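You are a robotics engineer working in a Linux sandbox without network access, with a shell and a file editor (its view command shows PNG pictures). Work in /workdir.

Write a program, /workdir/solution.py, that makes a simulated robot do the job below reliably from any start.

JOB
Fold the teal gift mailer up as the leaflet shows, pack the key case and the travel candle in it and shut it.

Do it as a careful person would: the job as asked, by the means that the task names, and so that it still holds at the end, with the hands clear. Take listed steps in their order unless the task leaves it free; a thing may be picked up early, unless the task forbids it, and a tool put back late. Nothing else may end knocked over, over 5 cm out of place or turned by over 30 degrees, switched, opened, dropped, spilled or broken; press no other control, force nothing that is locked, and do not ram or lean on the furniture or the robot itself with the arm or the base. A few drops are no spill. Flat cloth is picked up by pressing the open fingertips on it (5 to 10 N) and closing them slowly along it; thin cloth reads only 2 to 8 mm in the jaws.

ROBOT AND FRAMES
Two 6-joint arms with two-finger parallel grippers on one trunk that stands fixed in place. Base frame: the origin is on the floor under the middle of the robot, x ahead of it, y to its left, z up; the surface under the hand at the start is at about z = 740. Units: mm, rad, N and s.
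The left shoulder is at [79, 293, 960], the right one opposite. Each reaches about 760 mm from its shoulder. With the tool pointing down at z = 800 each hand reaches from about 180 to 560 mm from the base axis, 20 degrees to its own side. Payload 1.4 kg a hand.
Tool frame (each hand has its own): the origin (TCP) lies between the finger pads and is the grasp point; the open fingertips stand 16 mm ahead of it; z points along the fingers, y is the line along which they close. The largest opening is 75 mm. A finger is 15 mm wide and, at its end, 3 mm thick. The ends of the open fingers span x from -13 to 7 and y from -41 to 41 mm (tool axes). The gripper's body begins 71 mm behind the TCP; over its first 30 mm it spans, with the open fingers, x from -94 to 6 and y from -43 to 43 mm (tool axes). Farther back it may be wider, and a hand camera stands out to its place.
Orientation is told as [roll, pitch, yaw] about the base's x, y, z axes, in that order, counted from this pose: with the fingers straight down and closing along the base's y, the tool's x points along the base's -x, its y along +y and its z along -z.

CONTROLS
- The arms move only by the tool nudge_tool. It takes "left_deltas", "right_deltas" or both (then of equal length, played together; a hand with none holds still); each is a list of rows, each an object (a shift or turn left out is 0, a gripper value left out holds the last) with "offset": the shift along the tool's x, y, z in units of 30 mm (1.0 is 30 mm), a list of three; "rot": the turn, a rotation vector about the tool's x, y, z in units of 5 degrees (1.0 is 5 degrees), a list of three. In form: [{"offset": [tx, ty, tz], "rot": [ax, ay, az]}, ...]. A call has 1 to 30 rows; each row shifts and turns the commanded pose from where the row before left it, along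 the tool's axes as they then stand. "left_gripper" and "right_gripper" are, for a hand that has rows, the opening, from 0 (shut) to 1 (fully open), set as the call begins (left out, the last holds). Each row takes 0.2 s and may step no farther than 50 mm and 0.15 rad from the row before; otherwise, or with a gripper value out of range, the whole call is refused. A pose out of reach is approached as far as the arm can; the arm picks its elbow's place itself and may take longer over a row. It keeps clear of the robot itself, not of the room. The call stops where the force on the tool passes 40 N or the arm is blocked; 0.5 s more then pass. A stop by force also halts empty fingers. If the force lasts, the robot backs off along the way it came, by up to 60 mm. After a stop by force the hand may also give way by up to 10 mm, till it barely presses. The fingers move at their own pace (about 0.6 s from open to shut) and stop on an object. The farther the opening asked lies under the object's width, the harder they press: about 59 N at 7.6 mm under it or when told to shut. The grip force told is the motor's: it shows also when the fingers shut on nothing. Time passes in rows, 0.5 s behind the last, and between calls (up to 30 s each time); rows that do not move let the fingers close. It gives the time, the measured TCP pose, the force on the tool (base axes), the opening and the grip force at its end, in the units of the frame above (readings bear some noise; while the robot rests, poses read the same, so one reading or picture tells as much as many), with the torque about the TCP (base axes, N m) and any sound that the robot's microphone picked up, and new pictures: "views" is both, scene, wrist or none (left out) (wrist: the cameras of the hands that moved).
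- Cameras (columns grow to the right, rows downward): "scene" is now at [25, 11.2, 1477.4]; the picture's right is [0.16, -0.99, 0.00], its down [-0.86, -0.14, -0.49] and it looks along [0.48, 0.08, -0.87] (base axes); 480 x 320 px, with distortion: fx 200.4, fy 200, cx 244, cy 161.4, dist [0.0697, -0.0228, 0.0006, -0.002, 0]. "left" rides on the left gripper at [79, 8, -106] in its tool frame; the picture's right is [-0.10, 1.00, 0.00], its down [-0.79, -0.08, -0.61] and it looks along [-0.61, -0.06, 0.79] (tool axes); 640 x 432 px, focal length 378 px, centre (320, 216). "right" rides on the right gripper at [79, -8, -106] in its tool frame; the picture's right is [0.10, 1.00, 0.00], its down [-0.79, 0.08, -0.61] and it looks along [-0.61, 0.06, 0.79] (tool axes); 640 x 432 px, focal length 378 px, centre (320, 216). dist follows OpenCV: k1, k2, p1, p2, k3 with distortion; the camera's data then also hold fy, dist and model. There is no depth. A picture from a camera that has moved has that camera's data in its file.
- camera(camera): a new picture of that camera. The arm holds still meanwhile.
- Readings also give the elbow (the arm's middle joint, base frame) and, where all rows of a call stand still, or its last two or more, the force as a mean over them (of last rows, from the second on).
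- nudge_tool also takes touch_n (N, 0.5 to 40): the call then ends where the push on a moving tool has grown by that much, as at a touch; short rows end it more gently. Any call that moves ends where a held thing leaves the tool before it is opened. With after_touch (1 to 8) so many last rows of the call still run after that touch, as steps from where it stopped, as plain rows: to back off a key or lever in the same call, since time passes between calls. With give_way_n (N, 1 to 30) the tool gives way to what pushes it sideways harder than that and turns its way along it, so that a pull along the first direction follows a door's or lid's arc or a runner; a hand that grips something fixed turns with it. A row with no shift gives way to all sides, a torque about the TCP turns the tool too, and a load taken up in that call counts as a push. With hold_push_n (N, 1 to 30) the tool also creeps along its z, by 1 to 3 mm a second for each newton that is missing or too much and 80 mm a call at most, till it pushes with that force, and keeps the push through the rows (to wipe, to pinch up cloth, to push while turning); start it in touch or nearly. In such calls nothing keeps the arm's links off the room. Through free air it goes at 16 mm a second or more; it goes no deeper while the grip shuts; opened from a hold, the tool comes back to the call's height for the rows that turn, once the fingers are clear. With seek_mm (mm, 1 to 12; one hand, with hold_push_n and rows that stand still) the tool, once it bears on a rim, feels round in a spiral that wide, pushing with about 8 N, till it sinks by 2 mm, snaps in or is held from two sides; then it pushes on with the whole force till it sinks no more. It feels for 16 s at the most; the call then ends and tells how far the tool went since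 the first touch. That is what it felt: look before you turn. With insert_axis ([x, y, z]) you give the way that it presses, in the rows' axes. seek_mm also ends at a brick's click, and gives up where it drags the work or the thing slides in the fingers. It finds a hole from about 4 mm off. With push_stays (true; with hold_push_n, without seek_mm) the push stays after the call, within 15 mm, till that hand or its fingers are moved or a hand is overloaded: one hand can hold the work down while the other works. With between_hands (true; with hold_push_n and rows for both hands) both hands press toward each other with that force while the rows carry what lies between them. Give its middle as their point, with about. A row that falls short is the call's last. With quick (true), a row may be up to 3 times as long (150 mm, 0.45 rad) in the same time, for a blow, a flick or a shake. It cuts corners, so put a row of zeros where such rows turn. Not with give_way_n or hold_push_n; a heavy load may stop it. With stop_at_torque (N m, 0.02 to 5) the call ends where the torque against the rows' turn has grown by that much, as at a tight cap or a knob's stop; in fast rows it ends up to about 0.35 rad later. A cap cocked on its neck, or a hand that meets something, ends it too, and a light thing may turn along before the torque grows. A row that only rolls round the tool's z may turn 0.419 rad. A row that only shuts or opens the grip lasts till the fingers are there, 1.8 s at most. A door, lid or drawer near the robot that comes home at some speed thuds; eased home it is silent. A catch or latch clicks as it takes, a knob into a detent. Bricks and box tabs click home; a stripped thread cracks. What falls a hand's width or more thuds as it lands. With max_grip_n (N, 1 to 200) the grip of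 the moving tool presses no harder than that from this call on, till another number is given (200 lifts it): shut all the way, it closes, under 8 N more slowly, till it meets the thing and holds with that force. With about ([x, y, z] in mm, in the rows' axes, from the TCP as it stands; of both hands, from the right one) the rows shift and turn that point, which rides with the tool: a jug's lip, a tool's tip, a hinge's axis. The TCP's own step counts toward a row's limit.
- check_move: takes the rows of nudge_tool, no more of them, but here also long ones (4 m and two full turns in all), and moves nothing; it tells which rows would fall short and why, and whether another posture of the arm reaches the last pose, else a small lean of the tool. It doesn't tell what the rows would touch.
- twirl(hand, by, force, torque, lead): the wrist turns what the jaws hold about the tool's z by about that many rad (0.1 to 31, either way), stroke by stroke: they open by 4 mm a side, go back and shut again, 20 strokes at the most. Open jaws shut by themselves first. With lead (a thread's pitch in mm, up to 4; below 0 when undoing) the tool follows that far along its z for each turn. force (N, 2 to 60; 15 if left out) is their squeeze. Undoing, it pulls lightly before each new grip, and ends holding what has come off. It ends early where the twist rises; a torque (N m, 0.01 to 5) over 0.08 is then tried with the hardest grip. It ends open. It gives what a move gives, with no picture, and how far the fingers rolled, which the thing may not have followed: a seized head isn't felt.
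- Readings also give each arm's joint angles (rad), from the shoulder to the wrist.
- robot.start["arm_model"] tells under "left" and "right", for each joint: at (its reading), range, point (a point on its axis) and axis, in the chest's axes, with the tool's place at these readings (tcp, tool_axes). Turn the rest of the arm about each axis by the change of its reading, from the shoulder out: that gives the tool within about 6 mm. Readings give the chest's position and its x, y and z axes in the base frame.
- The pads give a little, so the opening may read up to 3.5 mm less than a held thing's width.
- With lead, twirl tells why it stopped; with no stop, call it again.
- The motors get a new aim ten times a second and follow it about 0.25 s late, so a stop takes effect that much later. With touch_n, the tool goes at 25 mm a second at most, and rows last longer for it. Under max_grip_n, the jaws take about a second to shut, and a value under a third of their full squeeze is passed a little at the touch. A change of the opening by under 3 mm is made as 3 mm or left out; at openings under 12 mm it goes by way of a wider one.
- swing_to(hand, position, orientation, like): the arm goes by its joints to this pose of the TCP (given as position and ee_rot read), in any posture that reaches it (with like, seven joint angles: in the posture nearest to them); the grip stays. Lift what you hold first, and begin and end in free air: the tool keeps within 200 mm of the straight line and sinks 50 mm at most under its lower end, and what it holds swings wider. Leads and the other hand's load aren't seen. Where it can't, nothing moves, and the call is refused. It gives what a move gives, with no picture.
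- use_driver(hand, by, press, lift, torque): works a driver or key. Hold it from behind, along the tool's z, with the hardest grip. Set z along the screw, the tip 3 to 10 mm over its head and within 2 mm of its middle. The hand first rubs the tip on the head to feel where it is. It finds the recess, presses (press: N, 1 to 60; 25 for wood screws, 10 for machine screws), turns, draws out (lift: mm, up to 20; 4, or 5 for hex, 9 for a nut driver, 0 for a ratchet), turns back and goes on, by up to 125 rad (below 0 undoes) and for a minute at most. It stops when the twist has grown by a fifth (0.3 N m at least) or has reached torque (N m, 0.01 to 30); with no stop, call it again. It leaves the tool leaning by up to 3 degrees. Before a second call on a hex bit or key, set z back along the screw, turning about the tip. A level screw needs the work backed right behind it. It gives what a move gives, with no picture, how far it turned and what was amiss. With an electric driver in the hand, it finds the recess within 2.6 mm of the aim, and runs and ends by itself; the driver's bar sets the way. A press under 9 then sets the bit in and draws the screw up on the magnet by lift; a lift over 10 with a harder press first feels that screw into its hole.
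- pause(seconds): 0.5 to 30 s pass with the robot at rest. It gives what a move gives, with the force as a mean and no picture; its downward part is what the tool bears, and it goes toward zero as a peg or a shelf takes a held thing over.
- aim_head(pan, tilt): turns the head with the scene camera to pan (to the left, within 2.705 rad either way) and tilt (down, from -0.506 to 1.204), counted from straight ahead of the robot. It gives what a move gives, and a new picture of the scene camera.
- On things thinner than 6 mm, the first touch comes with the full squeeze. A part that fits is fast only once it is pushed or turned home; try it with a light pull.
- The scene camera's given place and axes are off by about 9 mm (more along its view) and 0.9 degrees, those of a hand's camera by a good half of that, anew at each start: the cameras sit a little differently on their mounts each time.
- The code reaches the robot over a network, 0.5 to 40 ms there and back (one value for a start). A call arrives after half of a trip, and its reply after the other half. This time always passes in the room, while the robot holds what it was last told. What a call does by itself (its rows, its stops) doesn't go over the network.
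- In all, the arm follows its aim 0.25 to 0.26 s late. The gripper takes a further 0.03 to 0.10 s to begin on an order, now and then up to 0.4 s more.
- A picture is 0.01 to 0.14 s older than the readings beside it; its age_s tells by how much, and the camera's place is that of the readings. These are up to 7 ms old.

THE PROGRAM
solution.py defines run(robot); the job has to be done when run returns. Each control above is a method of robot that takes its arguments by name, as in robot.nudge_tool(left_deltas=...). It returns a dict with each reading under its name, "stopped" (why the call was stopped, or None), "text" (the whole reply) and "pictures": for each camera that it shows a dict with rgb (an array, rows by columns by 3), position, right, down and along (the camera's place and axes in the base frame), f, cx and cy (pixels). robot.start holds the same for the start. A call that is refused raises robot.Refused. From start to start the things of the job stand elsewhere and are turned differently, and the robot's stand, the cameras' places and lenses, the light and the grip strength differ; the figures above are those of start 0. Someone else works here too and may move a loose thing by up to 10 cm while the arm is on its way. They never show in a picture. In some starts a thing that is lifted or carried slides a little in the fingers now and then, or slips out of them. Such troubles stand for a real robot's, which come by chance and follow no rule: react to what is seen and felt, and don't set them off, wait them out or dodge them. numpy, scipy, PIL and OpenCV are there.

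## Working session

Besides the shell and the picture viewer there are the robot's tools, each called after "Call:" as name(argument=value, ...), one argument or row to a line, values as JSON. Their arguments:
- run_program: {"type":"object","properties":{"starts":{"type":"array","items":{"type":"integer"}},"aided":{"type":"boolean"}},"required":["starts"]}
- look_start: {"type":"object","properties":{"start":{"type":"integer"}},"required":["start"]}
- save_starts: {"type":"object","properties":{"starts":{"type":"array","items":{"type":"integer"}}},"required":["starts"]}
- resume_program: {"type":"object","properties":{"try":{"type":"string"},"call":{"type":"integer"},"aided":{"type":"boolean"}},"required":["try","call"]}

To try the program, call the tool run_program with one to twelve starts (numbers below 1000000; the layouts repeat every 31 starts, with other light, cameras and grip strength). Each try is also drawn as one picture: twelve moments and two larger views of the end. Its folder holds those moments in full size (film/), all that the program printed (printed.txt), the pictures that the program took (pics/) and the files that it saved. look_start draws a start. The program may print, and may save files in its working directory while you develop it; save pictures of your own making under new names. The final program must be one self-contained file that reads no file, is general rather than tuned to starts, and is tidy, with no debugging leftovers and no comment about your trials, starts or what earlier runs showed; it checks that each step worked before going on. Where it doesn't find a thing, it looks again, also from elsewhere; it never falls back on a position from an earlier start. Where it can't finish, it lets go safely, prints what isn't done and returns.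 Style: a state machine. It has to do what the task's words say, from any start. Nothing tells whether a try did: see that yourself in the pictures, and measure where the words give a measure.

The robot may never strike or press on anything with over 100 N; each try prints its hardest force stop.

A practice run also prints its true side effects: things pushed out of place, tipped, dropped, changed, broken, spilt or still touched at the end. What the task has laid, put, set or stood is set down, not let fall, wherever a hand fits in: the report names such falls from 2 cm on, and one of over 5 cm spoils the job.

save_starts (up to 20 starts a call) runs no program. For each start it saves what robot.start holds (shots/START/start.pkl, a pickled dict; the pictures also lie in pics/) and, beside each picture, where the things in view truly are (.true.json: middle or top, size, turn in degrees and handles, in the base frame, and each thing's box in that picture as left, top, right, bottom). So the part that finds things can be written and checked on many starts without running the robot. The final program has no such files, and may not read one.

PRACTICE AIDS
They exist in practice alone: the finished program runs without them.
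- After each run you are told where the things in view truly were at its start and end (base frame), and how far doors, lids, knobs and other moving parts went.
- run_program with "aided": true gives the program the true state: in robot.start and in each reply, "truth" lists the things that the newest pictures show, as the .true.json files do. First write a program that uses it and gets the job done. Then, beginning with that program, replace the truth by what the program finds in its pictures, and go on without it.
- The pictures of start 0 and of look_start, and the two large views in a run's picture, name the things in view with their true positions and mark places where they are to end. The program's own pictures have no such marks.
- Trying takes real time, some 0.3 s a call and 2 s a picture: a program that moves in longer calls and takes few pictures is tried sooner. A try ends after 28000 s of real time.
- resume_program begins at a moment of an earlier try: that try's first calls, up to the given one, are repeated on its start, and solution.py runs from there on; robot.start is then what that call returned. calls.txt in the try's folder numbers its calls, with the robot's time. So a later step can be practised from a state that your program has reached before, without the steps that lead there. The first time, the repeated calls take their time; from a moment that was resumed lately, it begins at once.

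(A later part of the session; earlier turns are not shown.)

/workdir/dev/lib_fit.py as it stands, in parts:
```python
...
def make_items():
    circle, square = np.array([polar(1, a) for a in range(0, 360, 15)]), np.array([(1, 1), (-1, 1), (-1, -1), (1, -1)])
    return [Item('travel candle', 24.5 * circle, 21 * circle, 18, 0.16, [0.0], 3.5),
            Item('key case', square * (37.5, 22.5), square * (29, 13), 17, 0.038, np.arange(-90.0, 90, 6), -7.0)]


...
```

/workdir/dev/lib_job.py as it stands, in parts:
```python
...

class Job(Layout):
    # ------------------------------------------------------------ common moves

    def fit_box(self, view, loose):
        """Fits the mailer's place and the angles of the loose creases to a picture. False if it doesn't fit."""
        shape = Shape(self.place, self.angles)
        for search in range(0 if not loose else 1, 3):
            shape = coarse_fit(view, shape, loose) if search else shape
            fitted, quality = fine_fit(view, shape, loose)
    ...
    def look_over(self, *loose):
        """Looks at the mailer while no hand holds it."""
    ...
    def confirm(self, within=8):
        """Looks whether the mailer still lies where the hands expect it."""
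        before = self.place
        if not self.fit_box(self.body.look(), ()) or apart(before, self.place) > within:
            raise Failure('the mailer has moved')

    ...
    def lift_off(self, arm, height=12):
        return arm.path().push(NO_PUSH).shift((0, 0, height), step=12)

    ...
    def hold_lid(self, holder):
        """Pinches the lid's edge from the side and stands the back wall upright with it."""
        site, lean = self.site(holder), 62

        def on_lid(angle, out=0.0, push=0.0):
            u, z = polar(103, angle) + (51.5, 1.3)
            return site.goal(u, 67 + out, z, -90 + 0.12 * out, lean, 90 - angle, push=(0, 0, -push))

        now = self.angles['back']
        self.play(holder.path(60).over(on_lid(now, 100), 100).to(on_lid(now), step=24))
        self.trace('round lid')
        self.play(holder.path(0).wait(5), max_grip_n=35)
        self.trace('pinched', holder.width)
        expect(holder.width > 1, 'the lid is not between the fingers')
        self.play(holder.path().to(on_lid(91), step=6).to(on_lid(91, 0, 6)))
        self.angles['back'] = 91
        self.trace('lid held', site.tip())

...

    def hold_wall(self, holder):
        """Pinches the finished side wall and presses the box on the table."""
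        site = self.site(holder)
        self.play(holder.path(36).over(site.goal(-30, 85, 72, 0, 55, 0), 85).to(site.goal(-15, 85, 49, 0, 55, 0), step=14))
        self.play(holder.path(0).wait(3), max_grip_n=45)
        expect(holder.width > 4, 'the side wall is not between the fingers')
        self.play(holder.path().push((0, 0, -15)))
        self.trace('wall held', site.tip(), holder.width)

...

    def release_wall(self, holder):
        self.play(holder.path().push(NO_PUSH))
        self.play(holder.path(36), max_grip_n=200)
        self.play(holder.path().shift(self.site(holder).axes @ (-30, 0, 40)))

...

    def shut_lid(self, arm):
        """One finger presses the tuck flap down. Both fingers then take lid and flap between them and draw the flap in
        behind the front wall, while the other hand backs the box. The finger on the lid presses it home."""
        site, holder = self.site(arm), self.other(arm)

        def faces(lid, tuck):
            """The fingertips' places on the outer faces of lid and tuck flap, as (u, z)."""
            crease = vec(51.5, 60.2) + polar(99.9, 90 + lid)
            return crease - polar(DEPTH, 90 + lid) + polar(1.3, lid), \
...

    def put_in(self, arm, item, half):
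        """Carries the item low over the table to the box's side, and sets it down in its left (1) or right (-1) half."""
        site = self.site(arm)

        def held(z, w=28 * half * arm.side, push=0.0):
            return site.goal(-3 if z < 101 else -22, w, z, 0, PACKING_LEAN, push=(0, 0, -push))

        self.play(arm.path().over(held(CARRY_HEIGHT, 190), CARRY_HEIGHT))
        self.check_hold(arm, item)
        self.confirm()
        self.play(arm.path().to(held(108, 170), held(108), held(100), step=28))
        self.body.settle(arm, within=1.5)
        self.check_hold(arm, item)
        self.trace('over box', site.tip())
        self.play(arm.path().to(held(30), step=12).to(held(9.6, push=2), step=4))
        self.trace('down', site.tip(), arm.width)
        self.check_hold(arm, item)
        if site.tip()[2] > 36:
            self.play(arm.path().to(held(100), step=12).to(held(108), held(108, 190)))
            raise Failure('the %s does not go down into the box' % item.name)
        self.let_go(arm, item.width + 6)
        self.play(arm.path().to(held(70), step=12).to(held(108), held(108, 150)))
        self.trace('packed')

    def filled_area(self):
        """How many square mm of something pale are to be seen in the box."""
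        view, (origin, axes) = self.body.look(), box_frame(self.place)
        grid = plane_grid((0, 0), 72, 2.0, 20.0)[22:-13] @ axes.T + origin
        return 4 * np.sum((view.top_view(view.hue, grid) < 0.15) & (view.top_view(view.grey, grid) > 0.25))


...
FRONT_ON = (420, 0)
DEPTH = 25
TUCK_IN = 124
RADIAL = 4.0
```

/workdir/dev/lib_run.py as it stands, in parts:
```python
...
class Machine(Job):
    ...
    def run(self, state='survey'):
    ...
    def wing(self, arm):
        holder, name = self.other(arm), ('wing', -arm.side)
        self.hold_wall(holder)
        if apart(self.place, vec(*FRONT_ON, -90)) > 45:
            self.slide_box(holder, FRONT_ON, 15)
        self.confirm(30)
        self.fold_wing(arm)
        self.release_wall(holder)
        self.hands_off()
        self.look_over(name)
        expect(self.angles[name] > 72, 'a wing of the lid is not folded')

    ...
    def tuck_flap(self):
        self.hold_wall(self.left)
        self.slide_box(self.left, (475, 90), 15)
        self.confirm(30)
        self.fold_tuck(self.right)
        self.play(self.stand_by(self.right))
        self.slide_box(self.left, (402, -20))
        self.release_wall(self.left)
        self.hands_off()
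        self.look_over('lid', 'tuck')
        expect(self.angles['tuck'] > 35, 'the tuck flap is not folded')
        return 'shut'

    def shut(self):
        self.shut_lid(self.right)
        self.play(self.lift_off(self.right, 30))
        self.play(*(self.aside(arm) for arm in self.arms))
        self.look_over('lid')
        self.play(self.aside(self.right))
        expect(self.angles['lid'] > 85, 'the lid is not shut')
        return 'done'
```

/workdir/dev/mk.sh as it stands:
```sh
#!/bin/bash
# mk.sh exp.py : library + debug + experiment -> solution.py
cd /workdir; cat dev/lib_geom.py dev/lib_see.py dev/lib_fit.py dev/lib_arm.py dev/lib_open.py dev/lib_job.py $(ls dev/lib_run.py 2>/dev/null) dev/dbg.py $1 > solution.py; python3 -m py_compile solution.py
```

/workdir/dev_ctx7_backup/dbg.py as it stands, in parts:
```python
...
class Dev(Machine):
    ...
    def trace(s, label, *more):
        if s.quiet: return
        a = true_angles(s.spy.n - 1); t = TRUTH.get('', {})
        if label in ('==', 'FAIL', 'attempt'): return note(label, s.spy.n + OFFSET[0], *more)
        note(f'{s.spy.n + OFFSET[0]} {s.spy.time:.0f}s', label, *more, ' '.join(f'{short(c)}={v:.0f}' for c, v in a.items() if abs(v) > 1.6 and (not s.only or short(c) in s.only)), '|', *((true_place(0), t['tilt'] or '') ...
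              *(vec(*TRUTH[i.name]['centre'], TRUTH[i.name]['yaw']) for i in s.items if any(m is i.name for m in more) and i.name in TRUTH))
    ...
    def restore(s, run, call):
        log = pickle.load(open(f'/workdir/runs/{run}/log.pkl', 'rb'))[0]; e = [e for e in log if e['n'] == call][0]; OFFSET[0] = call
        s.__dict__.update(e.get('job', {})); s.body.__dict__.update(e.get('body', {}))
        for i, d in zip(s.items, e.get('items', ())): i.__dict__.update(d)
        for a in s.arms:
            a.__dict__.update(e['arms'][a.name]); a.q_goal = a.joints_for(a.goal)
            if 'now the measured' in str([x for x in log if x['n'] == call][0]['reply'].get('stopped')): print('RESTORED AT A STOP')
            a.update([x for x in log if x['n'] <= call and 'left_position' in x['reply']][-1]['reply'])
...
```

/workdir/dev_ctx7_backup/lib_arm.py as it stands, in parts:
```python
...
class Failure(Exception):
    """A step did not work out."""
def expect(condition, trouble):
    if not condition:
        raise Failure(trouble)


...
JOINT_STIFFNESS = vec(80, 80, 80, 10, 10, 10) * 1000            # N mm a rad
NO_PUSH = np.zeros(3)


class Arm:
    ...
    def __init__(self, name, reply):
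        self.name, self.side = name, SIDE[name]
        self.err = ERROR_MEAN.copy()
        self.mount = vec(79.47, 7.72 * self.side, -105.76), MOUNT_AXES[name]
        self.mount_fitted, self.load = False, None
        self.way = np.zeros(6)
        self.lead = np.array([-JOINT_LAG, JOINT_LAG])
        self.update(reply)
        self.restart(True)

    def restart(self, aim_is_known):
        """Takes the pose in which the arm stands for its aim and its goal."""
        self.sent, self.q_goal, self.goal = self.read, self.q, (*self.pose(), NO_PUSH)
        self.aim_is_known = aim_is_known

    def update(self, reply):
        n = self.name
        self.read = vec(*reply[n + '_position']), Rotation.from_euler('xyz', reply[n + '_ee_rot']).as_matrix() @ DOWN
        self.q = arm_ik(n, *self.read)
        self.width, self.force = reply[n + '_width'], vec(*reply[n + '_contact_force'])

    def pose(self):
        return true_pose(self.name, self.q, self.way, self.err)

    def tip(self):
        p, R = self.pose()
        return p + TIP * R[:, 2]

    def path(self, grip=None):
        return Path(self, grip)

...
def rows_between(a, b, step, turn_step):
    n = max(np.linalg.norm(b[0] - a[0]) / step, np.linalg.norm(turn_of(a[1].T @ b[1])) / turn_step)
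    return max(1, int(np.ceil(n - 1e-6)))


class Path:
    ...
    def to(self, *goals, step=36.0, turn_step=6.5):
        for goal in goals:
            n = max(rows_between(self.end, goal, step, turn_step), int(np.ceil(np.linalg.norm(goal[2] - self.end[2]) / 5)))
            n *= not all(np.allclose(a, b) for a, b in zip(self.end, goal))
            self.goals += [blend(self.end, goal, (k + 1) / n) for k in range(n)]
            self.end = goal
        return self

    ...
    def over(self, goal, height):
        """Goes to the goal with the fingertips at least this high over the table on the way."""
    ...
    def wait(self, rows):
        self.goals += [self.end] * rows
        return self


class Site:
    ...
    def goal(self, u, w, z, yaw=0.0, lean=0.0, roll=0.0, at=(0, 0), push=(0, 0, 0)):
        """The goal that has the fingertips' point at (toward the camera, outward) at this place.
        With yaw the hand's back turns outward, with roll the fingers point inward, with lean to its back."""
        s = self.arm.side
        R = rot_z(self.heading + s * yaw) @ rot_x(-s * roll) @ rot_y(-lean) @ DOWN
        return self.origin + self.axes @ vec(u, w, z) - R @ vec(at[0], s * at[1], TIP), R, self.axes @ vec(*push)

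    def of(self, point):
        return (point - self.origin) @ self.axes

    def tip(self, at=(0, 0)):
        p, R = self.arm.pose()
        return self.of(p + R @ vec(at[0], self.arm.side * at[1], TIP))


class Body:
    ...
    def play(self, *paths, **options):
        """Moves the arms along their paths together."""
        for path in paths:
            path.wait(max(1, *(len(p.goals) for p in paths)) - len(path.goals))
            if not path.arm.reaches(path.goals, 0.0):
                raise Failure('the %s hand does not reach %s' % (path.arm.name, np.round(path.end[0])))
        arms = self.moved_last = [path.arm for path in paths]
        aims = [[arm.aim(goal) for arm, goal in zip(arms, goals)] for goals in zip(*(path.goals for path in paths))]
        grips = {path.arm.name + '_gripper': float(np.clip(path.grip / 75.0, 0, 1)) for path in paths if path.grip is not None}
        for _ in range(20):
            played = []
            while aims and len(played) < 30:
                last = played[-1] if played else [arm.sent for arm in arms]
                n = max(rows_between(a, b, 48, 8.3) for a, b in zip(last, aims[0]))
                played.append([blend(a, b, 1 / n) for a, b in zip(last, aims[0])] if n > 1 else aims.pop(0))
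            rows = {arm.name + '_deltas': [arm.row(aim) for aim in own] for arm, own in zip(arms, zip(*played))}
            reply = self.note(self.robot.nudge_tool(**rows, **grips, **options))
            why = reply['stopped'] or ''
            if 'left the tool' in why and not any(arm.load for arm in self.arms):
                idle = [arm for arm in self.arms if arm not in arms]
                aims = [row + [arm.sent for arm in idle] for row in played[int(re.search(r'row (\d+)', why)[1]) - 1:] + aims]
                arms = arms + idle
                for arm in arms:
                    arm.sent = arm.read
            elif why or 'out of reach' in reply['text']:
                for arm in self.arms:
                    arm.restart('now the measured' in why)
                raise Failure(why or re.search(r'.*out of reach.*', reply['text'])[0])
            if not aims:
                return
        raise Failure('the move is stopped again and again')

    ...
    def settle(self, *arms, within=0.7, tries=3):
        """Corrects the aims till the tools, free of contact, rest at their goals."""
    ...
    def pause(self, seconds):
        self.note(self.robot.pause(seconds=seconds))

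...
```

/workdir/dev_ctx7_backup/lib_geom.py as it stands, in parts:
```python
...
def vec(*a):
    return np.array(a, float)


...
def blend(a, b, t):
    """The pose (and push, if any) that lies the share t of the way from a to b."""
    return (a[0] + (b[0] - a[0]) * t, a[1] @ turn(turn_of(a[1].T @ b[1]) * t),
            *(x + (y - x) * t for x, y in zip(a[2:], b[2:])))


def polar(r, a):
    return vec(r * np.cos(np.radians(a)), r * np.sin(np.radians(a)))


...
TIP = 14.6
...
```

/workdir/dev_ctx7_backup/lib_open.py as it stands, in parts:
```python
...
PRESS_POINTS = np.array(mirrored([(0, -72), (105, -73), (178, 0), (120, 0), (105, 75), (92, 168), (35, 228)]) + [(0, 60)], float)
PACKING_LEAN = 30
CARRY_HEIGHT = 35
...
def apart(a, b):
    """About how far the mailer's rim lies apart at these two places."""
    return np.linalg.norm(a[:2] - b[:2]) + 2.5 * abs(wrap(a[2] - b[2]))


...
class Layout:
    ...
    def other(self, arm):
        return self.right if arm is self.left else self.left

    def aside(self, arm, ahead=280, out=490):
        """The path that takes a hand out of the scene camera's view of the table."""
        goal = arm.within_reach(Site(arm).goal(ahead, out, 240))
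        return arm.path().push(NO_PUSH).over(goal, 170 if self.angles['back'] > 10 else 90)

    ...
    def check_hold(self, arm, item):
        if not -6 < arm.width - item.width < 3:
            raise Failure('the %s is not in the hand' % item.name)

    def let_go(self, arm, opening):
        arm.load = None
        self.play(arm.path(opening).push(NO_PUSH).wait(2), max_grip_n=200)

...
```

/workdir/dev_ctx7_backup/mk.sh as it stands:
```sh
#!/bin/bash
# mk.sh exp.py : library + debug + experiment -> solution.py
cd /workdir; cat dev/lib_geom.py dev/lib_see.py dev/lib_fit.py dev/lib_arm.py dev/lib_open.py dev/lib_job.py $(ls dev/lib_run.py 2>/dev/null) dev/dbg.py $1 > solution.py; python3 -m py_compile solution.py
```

Call:
resume_program(
  try="runs/073_start15",
  call=315,
  aided=true,
)

```text
start 15: the program ran to its end; ended at 775 s after 79 calls; force stops 0; side effects: none; picture: runs/074_start15/film.png
truly, at the start (base frame, mm): teal gift mailer middle [504.0, 80.0, 741.0], turned 3.0 degrees; key case middle [366.0, 387.0, 748.0], turned -6.0 degrees; teal gift mailer inside top [504.0, 84.0, 743.0], turned 3.0 degrees; travel candle middle [408.0, -229.0, 749.0], turned -23.0 degrees; teal gift mailer left inner wall middle [322.0, 72.0, 741.0], turned to -0.0 degrees (shut 90.0, open 0.0); teal gift mailer left front ear middle [400.0, -4.0, 741.0], turned to -0.0 degrees (shut 90.0, open 0.0); teal gift mailer left wall top middle [353.0, 73.0, 741.0], turned to -0.0 degrees (shut 90.0, open 0.0); teal gift mailer left back ear middle [393.0, 155.0, 741.0], turned to 0.0 degrees (shut 90.0, open 0.0); teal gift mailer left outer wall middle [386.0, 75.0, 741.0], turned to -0.0 degrees (shut 90.0, open 0.0); teal gift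 mailer left lid wing middle [399.0, 236.0, 741.0], turned to 0.0 degrees (shut 90.0, open 0.0); teal gift mailer front wall middle [508.0, -1.0, 741.0], turned to 0.0 degrees (shut 90.0, open 0.0); teal gift mailer back wall middle [501.0, 161.0, 741.0], turned to -0.0 degrees (shut 90.0, open 0.0); teal gift mailer lid middle [497.0, 240.0, 741.0], turned to -0.0 degrees (shut 90.0, open 0.0); teal gift mailer tuck flap middle [494.0, 316.0, 741.0], turned to -0.0 degrees (shut 90.0, open 0.0); teal gift mailer right front ear middle [615.0, 5.0, 741.0], turned to -0.0 degrees (shut 90.0, open 0.0); teal gift mailer right back ear middle [608.0, 164.0, 741.0], turned to 0.0 degrees (shut 90.0, open 0.0)
truly, at the end (base frame, mm): teal gift mailer middle [403.0, -24.0, 741.0], turned -84.0 degrees; key case middle [395.0, 10.0, 751.0], turned 6.0 degrees; teal gift mailer inside top [407.0, -23.0, 743.0], turned -84.0 degrees; travel candle middle [392.0, -57.0, 752.0], turned -21.0 degrees; teal gift mailer right wall top middle [411.0, -109.0, 801.0], turned to 79.4 degrees (shut 90.0, open 0.0)
truly, parts that move: teal gift mailer left inner wall turns from 90 (shut) to 0 (open) degrees: -0 at the start, -0 to 106 on the way, 98.2 at the end; teal gift mailer left front ear turns from 90 (shut) to 0 (open) degrees: -0 at the start, -5.6 to 150.9 on the way, 89.5 at the end; teal gift mailer left wall top turns from 90 (shut) to 0 (open) degrees: -0 at the start, -0.1 to 99 on the way, 81 at the end; teal gift mailer left back ear turns from 90 (shut) to 0 (open) degrees: 0 at the start, -1.1 to 147.3 on the way, 89.5 at the end; teal gift mailer left outer wall turns from 90 (shut) to 0 (open) degrees: -0 at the start, -0 to 90.5 on the way, 89.6 at the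 end; teal gift mailer left lid wing turns from 90 (shut) to 0 (open) degrees: 0 at the start, -0.3 to 172 on the way, 96.5 at the end; teal gift mailer front wall turns from 90 (shut) to 0 (open) degrees: 0 at the start, -0.1 to 137.5 on the way, 89.2 at the end; teal gift mailer back wall turns from 90 (shut) to 0 (open) degrees: -0 at the start, -0 to 138.1 on the way, 91.3 at the end
shutting the lid: the left hand does not reach [473. 174. 818.]
shutting the lid: the left hand does not reach [473. 171. 818.]
The mailer is folded, packed and shut.
```

```bash
cd /workdir; cut -c1-220 runs/074_start15/trace.txt
```

```text
316 628s fit [403.3 -19.6 -89.9] 0.90 0 wL=97 wR=96 | [399.3 -14.7 -89. ] 
318 631s side view {'lid': 3, 'tuck': 56} 0.97 tu=54 wL=97 wR=96 | [399.3 -14.7 -89. ] 
== 318 shut
322 637s over tuck [ 10.    9.9 205.8] ba=90 tu=54 wL=97 wR=96 | [399.4 -14.8 -89. ] 
323 638s down 3 56 [ 14.9   8.4 187.6] [ 12.7 181.7] ba=90 tu=55 wL=97 wR=96 | [399.3 -14.6 -89.2] 
324 640s down 6 75 [  6.1   9.2 174. ] [  1.8 167.1] ba=90 li=5 tu=68 wL=97 wR=96 | [399.3 -14.6 -89.2] 
325 641s down 8 92 [ -0.   10.8 158. ] [ -2.  153.5] ba=90 li=7 tu=88 wL=97 wR=96 | [399.3 -14.6 -89.2] 
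326 642s down 9 108 [ -0.6  11.5 146.8] [ -0.4 141.9] ba=91 li=8 tu=103 wL=97 wR=96 | [399.3 -14.6 -89.2] 
327 643s beak 11.00 [ 32.   11.9 134.9] [ 38.5 134. ] 37.80 [ 66.6 108.   41.2] ba=91 li=12 tu=118 wL=97 wR=96 | [399.3 -14.6 -89.2] 
328 644s beak 19.83 [ 26.6  11.9 132.1] [ 27.3 131.1] 37.80 [63.9 73.  41.1] ba=91 li=16 tu=124 wL=97 wR=96 | [399.3 -14.6 -89.2] 
329 645s beak 28.67 [ 17.8  12.3 128.2] [ 16.7 126.5] 37.80 [61.7 40.3 41.2] ba=91 li=23 tu=126 wL=97 wR=96 | [399.4 -14.8 -89. ] 
330 647s beak 37.50 [  8.5  12.8 121.8] [  6.9 120.4] 37.80 [56.  20.3 39.6] ba=91 li=32 tu=127 wL=97 wR=96 | [399.4 -14.8 -89. ] 
331 648s beak 46.33 [  1.7  13.7 109.9] [ -1.8 112.9] 37.80 [56.  20.2 39.5] ba=91 li=42 tu=130 wL=97 wR=96 | [400.7 -14.8 -88.9] 
332 649s beak 55.17 [-5.6 14.2 99.7] [ -9.2 104. ] 37.80 [56.  20.2 39.5] ba=91 li=52 tu=130 wL=97 wR=96 | [400.7 -14.8 -88.9] 
333 650s beak 64.00 [-10.7  15.2  90.3] [-15.2  94.2] 37.80 [56.5 20.1 39.4] ba=91 li=60 tu=130 wL=97 wR=96 | [401.2 -15.  -88.7] 
334 652s tuck let go [-11.9  13.3  94.3] ba=91 li=59 tu=106 wL=97 wR=96 | [400.4 -16.  -89. ] 
FAIL 334 the left hand does not reach [473. 174. 818.]
== 340 shut
341 666s fit [400.7 -21.7 -90.6] 0.93 135 103 wR=96 | [397. -19. -90.] 
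343 670s side view {'lid': 36, 'tuck': 72} 0.96 ba=91 li=31 tu=76 wL=97 wR=96 | [397.4 -19.5 -89.6] 
347 677s over tuck [-61.1  11.2 139.1] ba=91 li=31 tu=76 wL=97 wR=96 | [397.4 -19.5 -89.7] 
348 678s down 36 72 [-47.1  11.6 130.2] [-45.7 129.9] ba=91 li=32 tu=77 wL=97 wR=96 | [397.4 -19.5 -89.7] 
349 679s down 39 75 [-45.1  10.9 125.1] [-48.4 122.8] ba=91 li=34 tu=81 wL=97 wR=96 | [397.4 -19.5 -89.7] 
350 680s down 41 92 [-43.3  14.7 105.6] [-44.2 109.3] ba=91 li=38 tu=100 wL=97 wR=96 | [397.4 -19.5 -89.7] 
351 681s down 42 108 [-37.5  16.9  92.8] [-36.5 100.4] ba=91 li=42 tu=112 wL=97 wR=96 | [398.2 -20.  -88.7] 
352 683s beak 44.00 [-4.2 17.6 98.6] [  0.4 115. ] 38.10 [56.6 18.4 38.7] ba=91 li=54 tu=122 wL=97 wR=96 | [398.8 -21.  -88. ] 
353 684s beak 47.33 [-6.2 18.  94.9] [ -2.7 111.9] 38.10 [57.  18.3 38.6] ba=91 li=57 tu=122 wL=97 wR=96 | [399.3 -21.  -87.8] 
354 684s beak 50.67 [-8.1 18.6 92.5] [ -5.6 108.7] 38.10 [57.  18.3 38.6] ba=91 li=60 tu=122 wL=97 wR=96 | [399.3 -21.  -87.8] 
355 685s beak 54.00 [-10.   18.4  89.2] [ -8.3 105.3] 38.10 [57.2 18.2 38.6] ba=91 li=63 tu=122 wL=97 wR=96 | [399.6 -21.  -87.8] 
356 686s beak 57.33 [-11.9  18.8  86.4] [-10.9 101.7] 38.10 [57.3 18.2 38.6] ba=91 li=65 tu=122 wL=97 wR=96 | [399.8 -21.3 -87.3] 
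357 687s beak 60.67 [-12.7  19.   85.5] [-13.2  98. ] 37.80 [57.9 18.3 38.5] ba=91 li=66 tu=123 wL=97 wR=96 | [400.7 -21.  -86.9] 
358 688s beak 64.00 [-11.9  18.2  87.5] [-15.2  94.2] 37.80 [58.8 18.2 38.2] ba=91 li=64 tu=125 wL=97 wR=96 | [401.6 -20.3 -86.4] 
359 691s tuck let go [-13.8  16.   88.9] ba=91 li=65 tu=106 wL=97 wR=96 | [400.7 -21.  -86.9] 
FAIL 359 the left hand does not reach [473. 171. 818.]
== 365 shut
366 704s fit [402.3 -27.4 -88.2] 0.93 105 103 wR=96 | [399. -23. -87.] 
368 708s side view {'lid': 39, 'tuck': 80} 0.95 ba=91 li=37 tu=76 wL=97 wR=96 | [399.4 -23.2 -87.1] 
372 715s over tuck [-65.1  11.2 125. ] ba=91 li=37 tu=76 wL=97 wR=96 | [398.8 -23.3 -87.3] 
373 716s down 39 80 [-48.1   9.6 122. ] [-47.  119.6] ba=91 li=38 tu=76 wL=97 wR=96 | [399.1 -23.3 -87.2] 
374 717s down 42 75 [-52.1  12.  117.1] [-51.6 117.4] ba=91 li=40 tu=78 wL=97 wR=96 | [399.1 -23.3 -87.2] 
375 718s down 44 92 [-47.1  15.5 100.1] [-46.6 104.2] ba=91 li=45 tu=93 wL=97 wR=96 | [400.2 -23.5 -86.9] 
376 720s down 45 108 [-42.1  18.6  87.3] [-38.5  95.8] ba=91 li=47 tu=106 wL=97 wR=96 | [401.7 -24.  -85.7] 
377 721s beak 47.00 [-7.3 21.2 95.5] [ -2.4 112.2] 38.10 [57.9 18.5 41.5] ba=91 li=58 tu=117 wL=97 wR=96 | [403.  -25.  -84.7] 
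378 722s beak 49.83 [-9.4 20.5 91.9] [ -4.9 109.5] 38.10 [57.9 18.5 41.5] ba=91 li=61 tu=117 wL=97 wR=96 | [403.  -24.9 -84.2] 
379 722s beak 52.67 [-10.9  21.2  89.4] [ -7.3 106.7] 38.10 [57.9 18.5 41.5] ba=91 li=63 tu=117 wL=97 wR=96 | [403.  -24.9 -84.2] 
380 723s beak 55.50 [-12.5  20.3  85.8] [ -9.5 103.7] 38.10 [58.  18.5 41.4] ba=91 li=66 tu=117 wL=97 wR=96 | [403.  -25.  -84.2] 
381 724s beak 58.33 [-13.   20.7  85.6] [-11.6 100.6] 38.10 [58.7 19.  41. ] ba=91 li=67 tu=118 wL=97 wR=96 | [404.  -24.7 -83.9] 
382 725s beak 61.17 [-12.5  19.9  86.8] [-13.5  97.5] 38.10 [59.2 18.9 40.9] ba=91 li=66 tu=120 wL=96 wR=96 | [405.  -24.  -83.6] 
383 726s beak 64.00 [-12.3  18.9  88.2] [-15.2  94.2] 37.80 [59.7 19.  40.7] ba=91 li=65 tu=122 wL=96 wR=96 | [405.7 -23.  -83.2] 
384 728s tuck let go [-16.6  17.5  86.4] ba=91 li=68 tu=105 wL=96 wR=96 | [403.1 -23.7 -84. ] 
385 730s shut [-18.5  11.   64.5] ba=91 li=87 tu=93 wL=96 wR=96 | [402.8 -24.1 -84.1] 
386 731s pressed [-21.7  15.3  57.6] ba=91 li=91 tu=88 wL=96 wR=96 | [402.8 -24.1 -84.1] 
389 736s fit [405.2 -26.1 -85. ] 0.93 141  | [403. -24. -84.] 
391 740s side view {'lid': 90, 'tuck': 89} 0.92 ba=91 li=91 tu=88 wL=96 wR=96 | [402.8 -24.1 -84.1] 
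394 775s later  | [403. -24. -84.] 
```

```bash
cd /workdir; cat > /tmp/b2.py <<'E'
import pickle,glob,re
seen=set()
for f in sorted(glob.glob('/workdir/runs/*/log.pkl'))[-45:]:
    try:L=pickle.load(open(f,'rb'))[0]
    except Exception as e:continue
    for e in L:
        try:t=e['reply'].get('text','')
        except Exception:continue
        if e.get('name')=='check_move':continue
        for l in t.split('\n'):
            if 'reach' in l or 'stopped' in l:
                k=re.sub(r'[\d.]+','N',l)
                if k not in seen:seen.add(k);print(f[14:26],l[:330])
E
python3 /tmp/b2.py
```

```text
049_start29/ right hand out of reach, approached as far as the arm can: row 9 (row 9: the arm would meet the other arm; short by 36.0 mm and 0.07 rad)
050_start29/ stopped in row 8 (left hand): the force on the tool passed its limit at 40 N (the readings are from after the stop); the commanded pose is now the measured one
051_start29/ stopped in row 3 (right hand): the held thing left the tool; the commanded pose is now the measured one
054_start29/ left hand out of reach, approached as far as the arm can: row 2 (row 2: the arm would meet the other arm; short by 8.0 mm and 0.017 rad)
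055_start29/ stopped in row 4 (left hand): the arm was blocked; the commanded pose is now the measured one
056_start29/ stopped in row 3 (left hand): the held thing left the tool; the commanded pose is now the measured one
067_start1/l right hand out of reach, approached as far as the arm can: row 1 (row 1: the arm would meet the robot's body; short by 11.0 mm and 0.0 rad)
072_start4/l left hand out of reach, approached as far as the arm can: row 2 (row 2: the arm would meet the robot's body; short by 4.0 mm and 0.017 rad)
072_start4/l left hand out of reach, approached as far as the arm can: row 14 (row 14: joint 4 at its end (1 is at the shoulder); short by 16.0 mm and 0.052 rad)
073_start16/ stopped in row 3 (right hand): the arm was blocked (hand on something outside); the commanded pose is now the measured one
073_start16/ stopped in row 4 (right hand): the force on the tool passed its limit at 41 N (the readings are from after the stop); the commanded pose is now the measured one
073_start4/l stopped in row 3 (right hand): the arm was blocked; the commanded pose is now the measured one
```

```bash
cd /workdir; python3 - <<'E'
s=open('dev/lib_arm.py').read()
s=s.replace('''        self.restart(True)

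    def restart(self, aim_is_known):
        """Takes the pose in which the arm stands for its aim and its goal."""
        self.sent, self.q_goal, self.goal = self.read, self.q, (*self.pose(), NO_PUSH)
        self.aim_is_known = aim_is_known
''','''        self.restart()

    def restart(self, likely_aim=None):
        """Takes the pose in which the arm stands for its goal, and for its aim unless another one is likely."""
        self.sent, self.q_goal, self.goal = likely_aim or self.read, self.q, (*self.pose(), NO_PUSH)
        self.aim_is_known = likely_aim is None
''')
s=s.replace('''            played = []
            while aims and len(played) < 30:
                last = played[-1] if played else [arm.sent for arm in arms]
                n = max(rows_between(a, b, 48, 8.3) for a, b in zip(last, aims[0]))
                played.append([blend(a, b, 1 / n) for a, b in zip(last, aims[0])] if n > 1 else aims.pop(0))
            rows = {arm.name + '_deltas': [arm.row(aim) for aim in own] for arm, own in zip(arms, zip(*played))}
''','''            played = [[arm.sent for arm in arms]]
            while aims and len(played) <= 30:
                n = max(rows_between(a, b, 48, 8.3) for a, b in zip(played[-1], aims[0]))
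                played.append([blend(a, b, 1 / n) for a, b in zip(played[-1], aims[0])] if n > 1 else aims.pop(0))
            rows = {arm.name + '_deltas': [arm.row(aim) for aim in own] for arm, own in zip(arms, zip(*played[1:]))}
''')
s=s.replace('''played[int(re.search(r'row (\\d+)', why)[1]) - 1:] + aims]''','''played[int(re.search(r'row (\\d+)', why)[1]):] + aims]''')
s=s.replace('''            elif why or 'out of reach' in reply['text']:
                for arm in self.arms:
                    arm.restart('now the measured' in why)
                raise Failure(why or re.search(r'.*out of reach.*', reply['text'])[0])
''','''            elif why and not short:
                for arm in self.arms:
                    arm.restart()
                raise Failure(why)
            elif short:
                row, missing = int(short[2]), float(short[3] or 0)
                for arm, before, aim in zip(arms, played[row - 1], played[row]):
                    share = 1 - (arm.name == short[1]) * missing / max(np.linalg.norm(aim[0] - before[0]), missing, 1.0)
                    arm.restart(blend(before, aim, share))
                raise Failure(short[0])
''')
s=s.replace('''            why = reply['stopped'] or ''
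''','''            why = reply['stopped'] or ''
            short = 'now the measured' not in why and SHORT_ROW.search(reply['text'])
''')
s=s.replace('''NO_PUSH = np.zeros(3)
''','''NO_PUSH = np.zeros(3)
SHORT_ROW = re.compile(r'(\\w+) hand out of reach.*?row (\\d+)(?:.*?short by ([\\d.]+) mm)?')
''')
open('dev/lib_arm.py','w').write(s)

s=open('dev/lib_job.py').read()
# hold_lid: settle before the pinch
s=s.replace('''.to(on_lid(now), step=24))
        self.trace('round lid')
''','''.to(on_lid(now), step=24))
        self.body.settle(holder, within=1.5)
        self.trace('round lid', site.tip(), site.of(holder.goal[0] + TIP * holder.goal[1][:, 2]))
''')
# hold_wall: slide first, press afterwards
a=s.index('    def hold_wall(self, holder):');b=s.index('    def release_wall(self')
s=s[:a]+'''    def hold_wall(self, holder, at):
        """Pinches the finished side wall, slides the box to this place by it and presses it on the table."""
        site = self.site(holder)
        self.play(holder.path(36).over(site.goal(-30, 85, 72, 0, 55, 0), 85).to(site.goal(-15, 85, 49, 0, 55, 0), step=14))
        self.play(holder.path(0).wait(3), max_grip_n=45)
        expect(holder.width > 4, 'the side wall is not between the fingers')
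        self.slide_box(holder, at, 15)
        self.trace('wall held', self.site(holder).tip(), holder.width)
        self.confirm(30)

    def slide_box(self, holder, to, push=0.0):
        self.place = vec(*to, -90)
        self.play(holder.path().push(NO_PUSH).to(self.site(holder).goal(-15, 85, 50, 0, 55, 0), step=14).push((0, 0, -push)))

'''+s[b:]
a=s.index('    def shut_lid(self, arm):');b=s.index('    def put_in(self')
s=s[:a]+'''    def lid_goal(self, arm, point, across, roll, push=(0, 0)):
        """The goal with one fingertip at this (u, z) and the other one beside it, from the box's back to its front."""
        return self.site(arm).goal(point[0], 10, point[1], -90, np.interp(roll, (-60, -25), (44, 55)), roll, (6.5, across), (push[0], 0, push[1]))

    def tuck_in(self, arm):
        """One finger presses the tuck flap down. Both fingers then take lid and flap between them and draw the flap in
        behind the front wall, while the other hand backs the box."""
        site, holder = self.site(arm), self.other(arm)
        hold = self.site(holder)

        def backing(lid):
            return hold.goal(np.interp(lid, (24, 34), (61, 53.3)), np.interp(lid, (8, 34), (115, 18)), 38, -35, 14, 50, (6.5, 0))

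        lid, tuck = self.angles['lid'], self.angles['tuck']
        self.play(arm.path(54).over(self.lid_goal(arm, lid_faces(lid, tuck)[1] + polar(19, 45 + lid + tuck), -27, 18 - lid), 205),
                  holder.path(0).over(hold.goal(30, 180, 70, -15, 14, 35), 70).to(backing(0), backing(min(lid, 24)), backing(lid)))
        self.body.settle(arm)
        self.trace('over tuck', site.tip((6.5, -27)))
        for give, tuck, roll, push in ((0, tuck, 18, 0), (3, max(tuck, 75), 18, 1), (5, 92, 13, 2.5), (6, 108, 8, 3.5)):
            self.play(arm.path().to(self.lid_goal(arm, lid_faces(lid + give, tuck)[1], -27, roll - lid, polar(push, lid - 90)), step=5))
            self.angles.update(lid=lid + give, tuck=tuck)
            self.trace('down', lid + give, tuck, site.tip((6.5, -27)), lid_faces(lid + give, tuck)[1])
        for lid in np.linspace(min(lid + 8, 56), 68, 7):
            a, b = lid_faces(lid, 123)
            roll, push = max(-60, np.degrees(np.arctan2(b[1] - a[1], a[0] - b[0]))), polar(3.5, lid - 90) - polar(1.8, lid)
            self.play(arm.path(BEAK).to(self.lid_goal(arm, a, BEAK / 2, roll, push), step=5, turn_step=4), holder.path().to(backing(lid)))
            self.angles.update(lid=lid, tuck=123)
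            self.trace('beak', lid, site.tip((6.5, BEAK / 2)), a, arm.width, hold.tip((6.5, 0)))
        self.play(arm.path().to(self.lid_goal(arm, lid_faces(71, 0)[0], BEAK / 2, -20, (0, -3.5)), turn_step=5))
        self.angles.update(lid=70, tuck=103)
        self.trace('tuck let go', site.tip((6.5, BEAK / 2)))
        self.play(holder.path().to(backing(24), backing(0), hold.goal(30, 180, 70, -15, 14, 35)))

    def press_lid(self, arm):
        """Presses the lid home and keeps it there while its crease sets."""
        def on_lid(lid, push):
            return self.lid_goal(arm, lid_faces(lid, 0)[0], BEAK / 2, np.interp(lid, (70, 85), (-20, 10)), (0, -push))

        if not arm.goal[2].any():
            self.play(arm.path(BEAK).over(on_lid(self.angles['lid'] - 10, 0), 120))
        self.play(arm.path().to(*(on_lid(lid, 3.5) for lid in np.linspace(self.angles['lid'], 90, 4)[1:]), on_lid(90, 8), step=4))
        self.angles.update(lid=90, tuck=89)
        self.trace('shut', self.site(arm).tip((6.5, BEAK / 2)))
        self.body.pause(10)
        self.trace('pressed', self.site(arm).tip((6.5, BEAK / 2)))
        self.play(self.lift_off(arm, 30))

'''+s[b:]
s=s.replace('''class Job(Layout):''','''def lid_faces(lid, tuck):
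    """Where two fingertips lie on the outer faces of lid and tuck flap, as (u, z)."""
    crease = vec(51.5, 60.2) + polar(99.9, 90 + lid)
    on_tuck = polar(np.interp(tuck, (108, 124), (40, 43)), 90 + lid + tuck) + polar(1.3, lid + tuck)
    return crease - polar(24, 90 + lid) + polar(1.3, lid), crease + on_tuck


class Job(Layout):''')
s=s.replace("DEPTH = 25\nTUCK_IN = 124\nRADIAL = 4.0","BEAK = 38")
# packing
a=s.index("        def held(z, w=28");b=s.index("    def filled_area(self)")
s=s[:a]+'''        def held(z, w=28 * half * arm.side, push=0.0):
            return site.goal(3.5 if z < 101 else -16, w, z, 0, PACKING_LEAN, push=(0, 0, -push))

        self.play(arm.path().over(held(CARRY_HEIGHT, 190), CARRY_HEIGHT))
        self.check_hold(arm, item)
        self.confirm()
        self.play(arm.path().to(held(108, 170), held(108), held(100), step=28))
        self.body.settle(arm, within=1.5)
        self.check_hold(arm, item)
        self.trace('over box', site.tip())
        self.play(arm.path().to(held(32), step=12))
        self.body.settle(arm, within=1.5, tries=2)
        self.trace('low', site.tip())
        self.play(arm.path().to(held(9, push=0.5), step=4))
        self.trace('down', site.tip(), arm.width)
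        self.check_hold(arm, item)
        if site.tip()[2] > 36:
            self.play(arm.path().to(held(100), step=12).to(held(108), held(108, 190)))
            raise Failure('the %s does not go down into the box' % item.name)
        self.let_go(arm, item.width + 6)
        self.play(arm.path().to(held(70), step=12).to(held(108), held(108, 150)))
        self.trace('packed')

'''+s[b:]
open('dev/lib_job.py','w').write(s)

s=open('dev/lib_open.py').read()
s=s.replace("PACKING_LEAN = 30","PACKING_LEAN = 35")
open('dev/lib_open.py','w').write(s)

s=open('dev/lib_run.py').read()
s=s.replace('''        self.hold_wall(holder)
        if apart(self.place, vec(*FRONT_ON, -90)) > 45:
            self.slide_box(holder, FRONT_ON, 15)
        self.confirm(30)
''','''        self.hold_wall(holder, FRONT_ON)
''')
s=s.replace('''        self.hold_wall(self.left)
        self.slide_box(self.left, (475, 90), 15)
        self.confirm(30)
''','''        self.hold_wall(self.left, (475, 90))
''')
s=s.replace('''        self.shut_lid(self.right)
        self.play(self.lift_off(self.right, 30))
        self.play(*(self.aside(arm) for arm in self.arms))
        self.look_over('lid')
''','''        if self.angles['lid'] < 64:
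            self.tuck_in(self.right)
        if self.angles['lid'] < 86:
            self.press_lid(self.right)
        self.play(*(self.aside(arm) for arm in self.arms))
        self.look_over('lid')
''')
open('dev/lib_run.py','w').write(s)
E
sed -i 's/ j.shut_lid(j.right)/ j.tuck_in(j.right);j.press_lid(j.right)/; s/ j.play(j.lift_off(j.right, 30));/ /' /tmp/h6.py; python3 /tmp/h6.py | grep -v '^--' | cut -c1-130 | head -24; sed -i 's/Grasp(j.left,22,30,-7)/Grasp(j.left,22,35,-7)/' /tmp/h3.py; python3 /tmp/h3.py
```

```text
   n=3 L | R
   n=15 R | L
   n=4 R tu:tip -1@3
   n=4 R li:tip 3@3 tu:tip -4@3
   n=3 R li:tip 5@2 tu:tip -3@2
   n=2 R li:tip 7@0 tu:tip -3@1
   n=4 R li:fing -5@3 tu:fing -5@3 | L
   n=4 R li:fing -6@0 tu:fing -6@0 | L ba:tip 5@1 oL:tip 6@0 beL:tip 6@1
   n=4 R li:fing -6@0 tu:fing -6@0 | L ba:tip 3@1 li:fing 5@1 wL:fing 7@0 | HANDS 67@1 wr 356
   n=4 R li:fing -5@0 tu:fing -5@0 | L ba:tip -0@1 li:tip 1@1 | HANDS 52@3 wr 346
   n=4 R li:fing -5@0 tu:fing -5@0 | L ba:tip -0@0 li:tip 1@0 | HANDS 50@3 wr 358
   n=4 R li:fing -4@0 tu:fing -4@0 | L ba:tip -0@0 li:tip 1@0 | HANDS 48@2 wr 371
   n=3 R JOINT4 0.10@2 fr:tip -1@2 li:fing -3@0 tu:fing -3@0 | L ba:tip -0@0 li:tip 1@0 | HANDS 52@0 wr 383
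   n=9 R fr:tip -0@0 li:tip -3@7 tu:fing 3@0 | HANDS 55@8 wr 352
   n=8 L ba:tip 2@0 li:tip 4@0 oL:tip 5@2 beL:tip 5@2 | HANDS 69@0 wr 368
   n=9 R li:fing -6@7 tu:rail 2@7
   n=5 R li:tip 0@0
   n=16 L JOINT4 0.14@12 | R JOINT4 0.14@15
   n=3 L | R
   n=19 R | L ba:tip -0@13 li:tip 1@13 oL:tip 5@9 beL:tip 5@9
   n=4 R tu:tip -0@3
   n=4 R li:tip 4@3 tu:tip -4@3 | HANDS 64@3 wr 370
   n=3 R li:tip 5@2 tu:tip -2@2 | HANDS 56@2 wr 369
   n=2 R tu:tip -3@1 | HANDS 51@1 wr 368
[False, False] [False, False]
   n=5 L
   n=10 L tu:rail 7@9
-- over box 4
   n=6 L li:rail 6@4 tu:rail 7@3 wL:rail 6@5
-- low 6
   n=6 L fr:rail 6@5 li:rail 6@4 tL:fing 6@5 iL:fing 6@5 wL:rail 6@1
-- down 7
   n=3 L fr:rail 6@0 li:rail 6@0 tL:fing 4@0 iL:fing 4@0 feL:fing 6@0 wL:rail 6@0
   n=12 L li:rail 6@2 tu:rail 6@5 tL:rail 5@0 iL:rail 5@0 wL:rail 6@1
-- packed 11
   n=11 L JOINT4 0.14@10
   n=5 L
   n=12 L tu:rail 7@11
-- over box 18
   n=6 L li:rail 6@4 tu:rail 7@3 wR:rail 6@5
-- low 20
   n=6 L fr:rail 6@5 li:rail 6@4 tR:fing 3@4 iR:fing 3@4 feR:fing 6@5 wR:rail 6@1
-- down 22
   n=3 L fr:rail 6@0 li:rail 6@0 oR:fing 7@0 tR:fing 2@0 iR:fing 2@0 feR:fing 4@0 wR:rail 6@0
   n=13 L li:rail 6@2 tu:rail 6@5 tR:rail 3@0 iR:rail 3@0 feR:rail 6@0 wR:rail 6@1
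-- packed 26
   n=11 L JOINT4 0.14@10
```

```bash
cd /workdir; sed -i 's/np.arange(-90.0, 90, 6), -7.0)/np.arange(-90.0, 90, 6), -3.0)/' dev/lib_fit.py; cat > dev/x.py <<'E'
def experiment(j):
    j.restore('073_start15',315); j.only=('li','tu','wL','wR','ba')
    j.look_over('lid')
    j.run('shut')
    j.body.pause(30); j.body.pause(30); j.look_over('lid')
E
dev/mk.sh dev/x.py
```

```text
(no output)
```

Call:
resume_program(
  try="runs/073_start15",
  call=315,
  aided=true,
)

```text
start 15: the program ran to its end; ended at 745 s after 31 calls; force stops 0; side effects: none; picture: runs/075_start15/film.png
truly, at the start (base frame, mm): teal gift mailer middle [504.0, 80.0, 741.0], turned 3.0 degrees; key case middle [366.0, 387.0, 748.0], turned -6.0 degrees; teal gift mailer inside top [504.0, 84.0, 743.0], turned 3.0 degrees; travel candle middle [408.0, -229.0, 749.0], turned -23.0 degrees; teal gift mailer left inner wall middle [322.0, 72.0, 741.0], turned to -0.0 degrees (shut 90.0, open 0.0); teal gift mailer left front ear middle [400.0, -4.0, 741.0], turned to -0.0 degrees (shut 90.0, open 0.0); teal gift mailer left wall top middle [353.0, 73.0, 741.0], turned to -0.0 degrees (shut 90.0, open 0.0); teal gift mailer left back ear middle [393.0, 155.0, 741.0], turned to 0.0 degrees (shut 90.0, open 0.0); teal gift mailer left outer wall middle [386.0, 75.0, 741.0], turned to -0.0 degrees (shut 90.0, open 0.0); teal gift mailer left lid wing middle [399.0, 236.0, 741.0], turned to 0.0 degrees (shut 90.0, open 0.0); teal gift mailer front wall middle [508.0, -1.0, 741.0], turned to 0.0 degrees (shut 90.0, open 0.0); teal gift mailer back wall middle [501.0, 161.0, 741.0], turned to -0.0 degrees (shut 90.0, open 0.0); teal gift mailer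 lid middle [497.0, 240.0, 741.0], turned to -0.0 degrees (shut 90.0, open 0.0); teal gift mailer tuck flap middle [494.0, 316.0, 741.0], turned to -0.0 degrees (shut 90.0, open 0.0); teal gift mailer right front ear middle [615.0, 5.0, 741.0], turned to -0.0 degrees (shut 90.0, open 0.0); teal gift mailer right back ear middle [608.0, 164.0, 741.0], turned to 0.0 degrees (shut 90.0, open 0.0)
truly, at the end (base frame, mm): teal gift mailer middle [398.0, -15.0, 741.0], turned -89.0 degrees; key case middle [392.0, 15.0, 751.0], turned 3.0 degrees; teal gift mailer inside top [402.0, -15.0, 743.0], turned -89.0 degrees; travel candle middle [387.0, -48.0, 752.0], turned -23.0 degrees; teal gift mailer right wall top middle [400.0, -100.0, 801.0], turned to 79.4 degrees (shut 90.0, open 0.0); teal gift mailer right outer wall middle [400.0, -104.0, 771.0], turned to 89.6 degrees (shut 90.0, open 0.0); teal gift mailer right inner wall middle [400.0, -97.0, 773.0], turned to 99.7 degrees (shut 90.0, open 0.0); teal gift mailer lid middle [398.0, -15.0, 798.0], turned to 91.4 degrees (shut 90.0, open 0.0); teal gift mailer front wall middle [346.0, -16.0, 771.0], turned to 89.2 degrees (shut 90.0, open 0.0); teal gift mailer tuck flap middle [349.0, -16.0, 770.0], turned to 88.2 degrees (shut 90.0, open 0.0); teal gift mailer back wall middle [448.0, -14.0, 771.0], turned to 91.3 degrees (shut 90.0, open 0.0); teal gift mailer left lid wing middle [397.0, 59.0, 777.0], turned to 96.6 degrees (shut 90.0, open 0.0); teal gift mailer left wall top middle [396.0, 70.0, 801.0], turned to 81.0 degrees (shut 90.0, open 0.0); teal gift mailer left inner wall middle [396.0, 66.0, 773.0], turned to 98.2 degrees (shut 90.0, open 0.0); teal gift mailer left front ear middle [366.0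, 69.0, 770.0], turned to 89.4 degrees (shut 90.0, open 0.0); teal gift mailer left outer wall middle [395.0, 73.0, 771.0], turned to 89.6 degrees (shut 90.0, open 0.0)
truly, parts that move: teal gift mailer left inner wall turns from 90 (shut) to 0 (open) degrees: -0 at the start, -0 to 98.2 on the way, 98.2 at the end; teal gift mailer left front ear turns from 90 (shut) to 0 (open) degrees: -0 at the start, -0 to 89.4 on the way, 89.4 at the end; teal gift mailer left wall top turns from 90 (shut) to 0 (open) degrees: -0 at the start, -0 to 81 on the way, 81 at the end; teal gift mailer left back ear turns from 90 (shut) to 0 (open) degrees: 0 at the start, 0 to 89.5 on the way, 89.5 at the end; teal gift mailer left outer wall turns from 90 (shut) to 0 (open) degrees: -0 at the start, -0 to 89.6 on the way, 89.6 at the end; teal gift mailer left lid wing turns from 90 (shut) to 0 (open) degrees: 0 at the start, 0 to 96.6 on the way, 96.6 at the end; teal gift mailer front wall turns from 90 (shut) to 0 (open) degrees: 0 at the start, 0 to 90.1 on the way, 89.2 at the end; teal gift mailer back wall turns from 90 (shut) to 0 (open) degrees: -0 at the start, -0 to 91.3 on the way, 91.3 at the end
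The mailer is folded, packed and shut.
```

```bash
cd /workdir; cut -c1-220 runs/075_start15/trace.txt
```

```text
316 628s fit [403.3 -19.7 -90. ] 0.90 0 tu=54 wL=97 wR=96 | [399.4 -14.8 -89. ] 
318 631s side view {'lid': 3, 'tuck': 56} 0.96 tu=54 wL=97 wR=96 | [399.3 -14.7 -89. ] 
== 318 shut
320 635s over tuck [  8.2   9.7 199.6] ba=90 tu=54 wL=97 wR=96 | [399.4 -14.8 -89. ] 
321 637s down 3 56 [ 13.8  10.  183.4] [ 12.7 181.7] ba=90 li=2 tu=58 wL=97 wR=96 | [399.3 -14.6 -89.2] 
322 638s down 6 75 [  4.8  11.5 171.5] [  1.8 167.1] ba=90 li=5 tu=71 wL=97 wR=96 | [399.3 -14.6 -89.2] 
323 639s down 8 92 [ -1.8  13.1 155.9] [ -2.  153.5] ba=90 li=8 tu=90 wL=97 wR=96 | [399.3 -14.6 -89.2] 
324 640s down 9 108 [ -2.9  13.5 144. ] [ -0.4 141.9] ba=91 li=10 tu=105 wL=97 wR=96 | [399.3 -14.6 -89.2] 
325 642s beak 11.00 [ 28.9  13.9 133.8] [ 38.3 135. ] 37.80 [ 66.8 107.9  39.3] ba=91 li=15 tu=117 wL=97 wR=96 | [399.3 -14.6 -89.2] 
326 643s beak 20.50 [ 20.3  13.5 129.9] [ 26.1 131.7] 37.80 [64.5 70.6 39. ] ba=91 li=21 tu=121 wL=97 wR=96 | [399.3 -14.6 -89.2] 
327 644s beak 30.00 [ 10.9  14.2 124.7] [ 14.7 126.6] 37.80 [57.5 35.2 34.9] ba=91 li=29 tu=123 wL=97 wR=96 | [399.4 -14.8 -89. ] 
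328 646s beak 39.50 [  1.7  14.6 115.7] [  4.2 119.6] 37.80 [54.7 22.8 34.7] ba=91 li=38 tu=124 wL=97 wR=96 | [399.4 -14.8 -89. ] 
329 647s beak 49.00 [ -6.4  15.1 101.8] [ -4.9 111. ] 38.10 [54.8 22.6 34.7] ba=91 li=50 tu=126 wL=97 wR=96 | [399.4 -15.  -89. ] 
330 648s beak 58.50 [-13.4  15.6  90.3] [-12.5 101. ] 38.10 [55.  22.5 34.7] ba=91 li=61 tu=126 wL=97 wR=96 | [399.7 -15.  -88.9] 
331 650s beak 68.00 [-15.9  15.5  86.4] [-18.4  89.8] 37.80 [55.1 22.4 34.7] ba=91 li=64 tu=127 wL=97 wR=96 | [399.7 -15.  -88.9] 
332 652s tuck let go [-16.   14.3  88.3] ba=91 li=64 tu=106 wL=97 wR=96 | [399.7 -15.  -88.9] 
334 656s shut [-23.3  12.5  57. ] ba=91 li=91 tu=88 wL=97 wR=96 | [397.8 -15.  -88.7] 
335 667s pressed [-23.3  12.5  56.9] ba=91 li=91 tu=88 wL=97 wR=96 | [397.8 -15.  -88.7] 
338 673s fit [400.7 -19.  -89.5] 0.94 131  | [398. -15. -89.] 
340 676s side view {'lid': 90, 'tuck': 89} 0.92 ba=91 li=91 tu=88 wL=97 | [397.6 -15.  -88.6] 
344 742s fit [400.7 -18.9 -89.5] 0.94 131  | [398. -15. -89.] 
346 745s side view {'lid': 90, 'tuck': 89} 0.92 ba=91 li=91 tu=88 wL=97 | [397.6 -15.  -88.6] 
```

```bash
cd /workdir
cat > dev/x.py <<'E'
def experiment(j):
    j.run()
E
dev/mk.sh dev/x.py
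```

```text
(no output)
```

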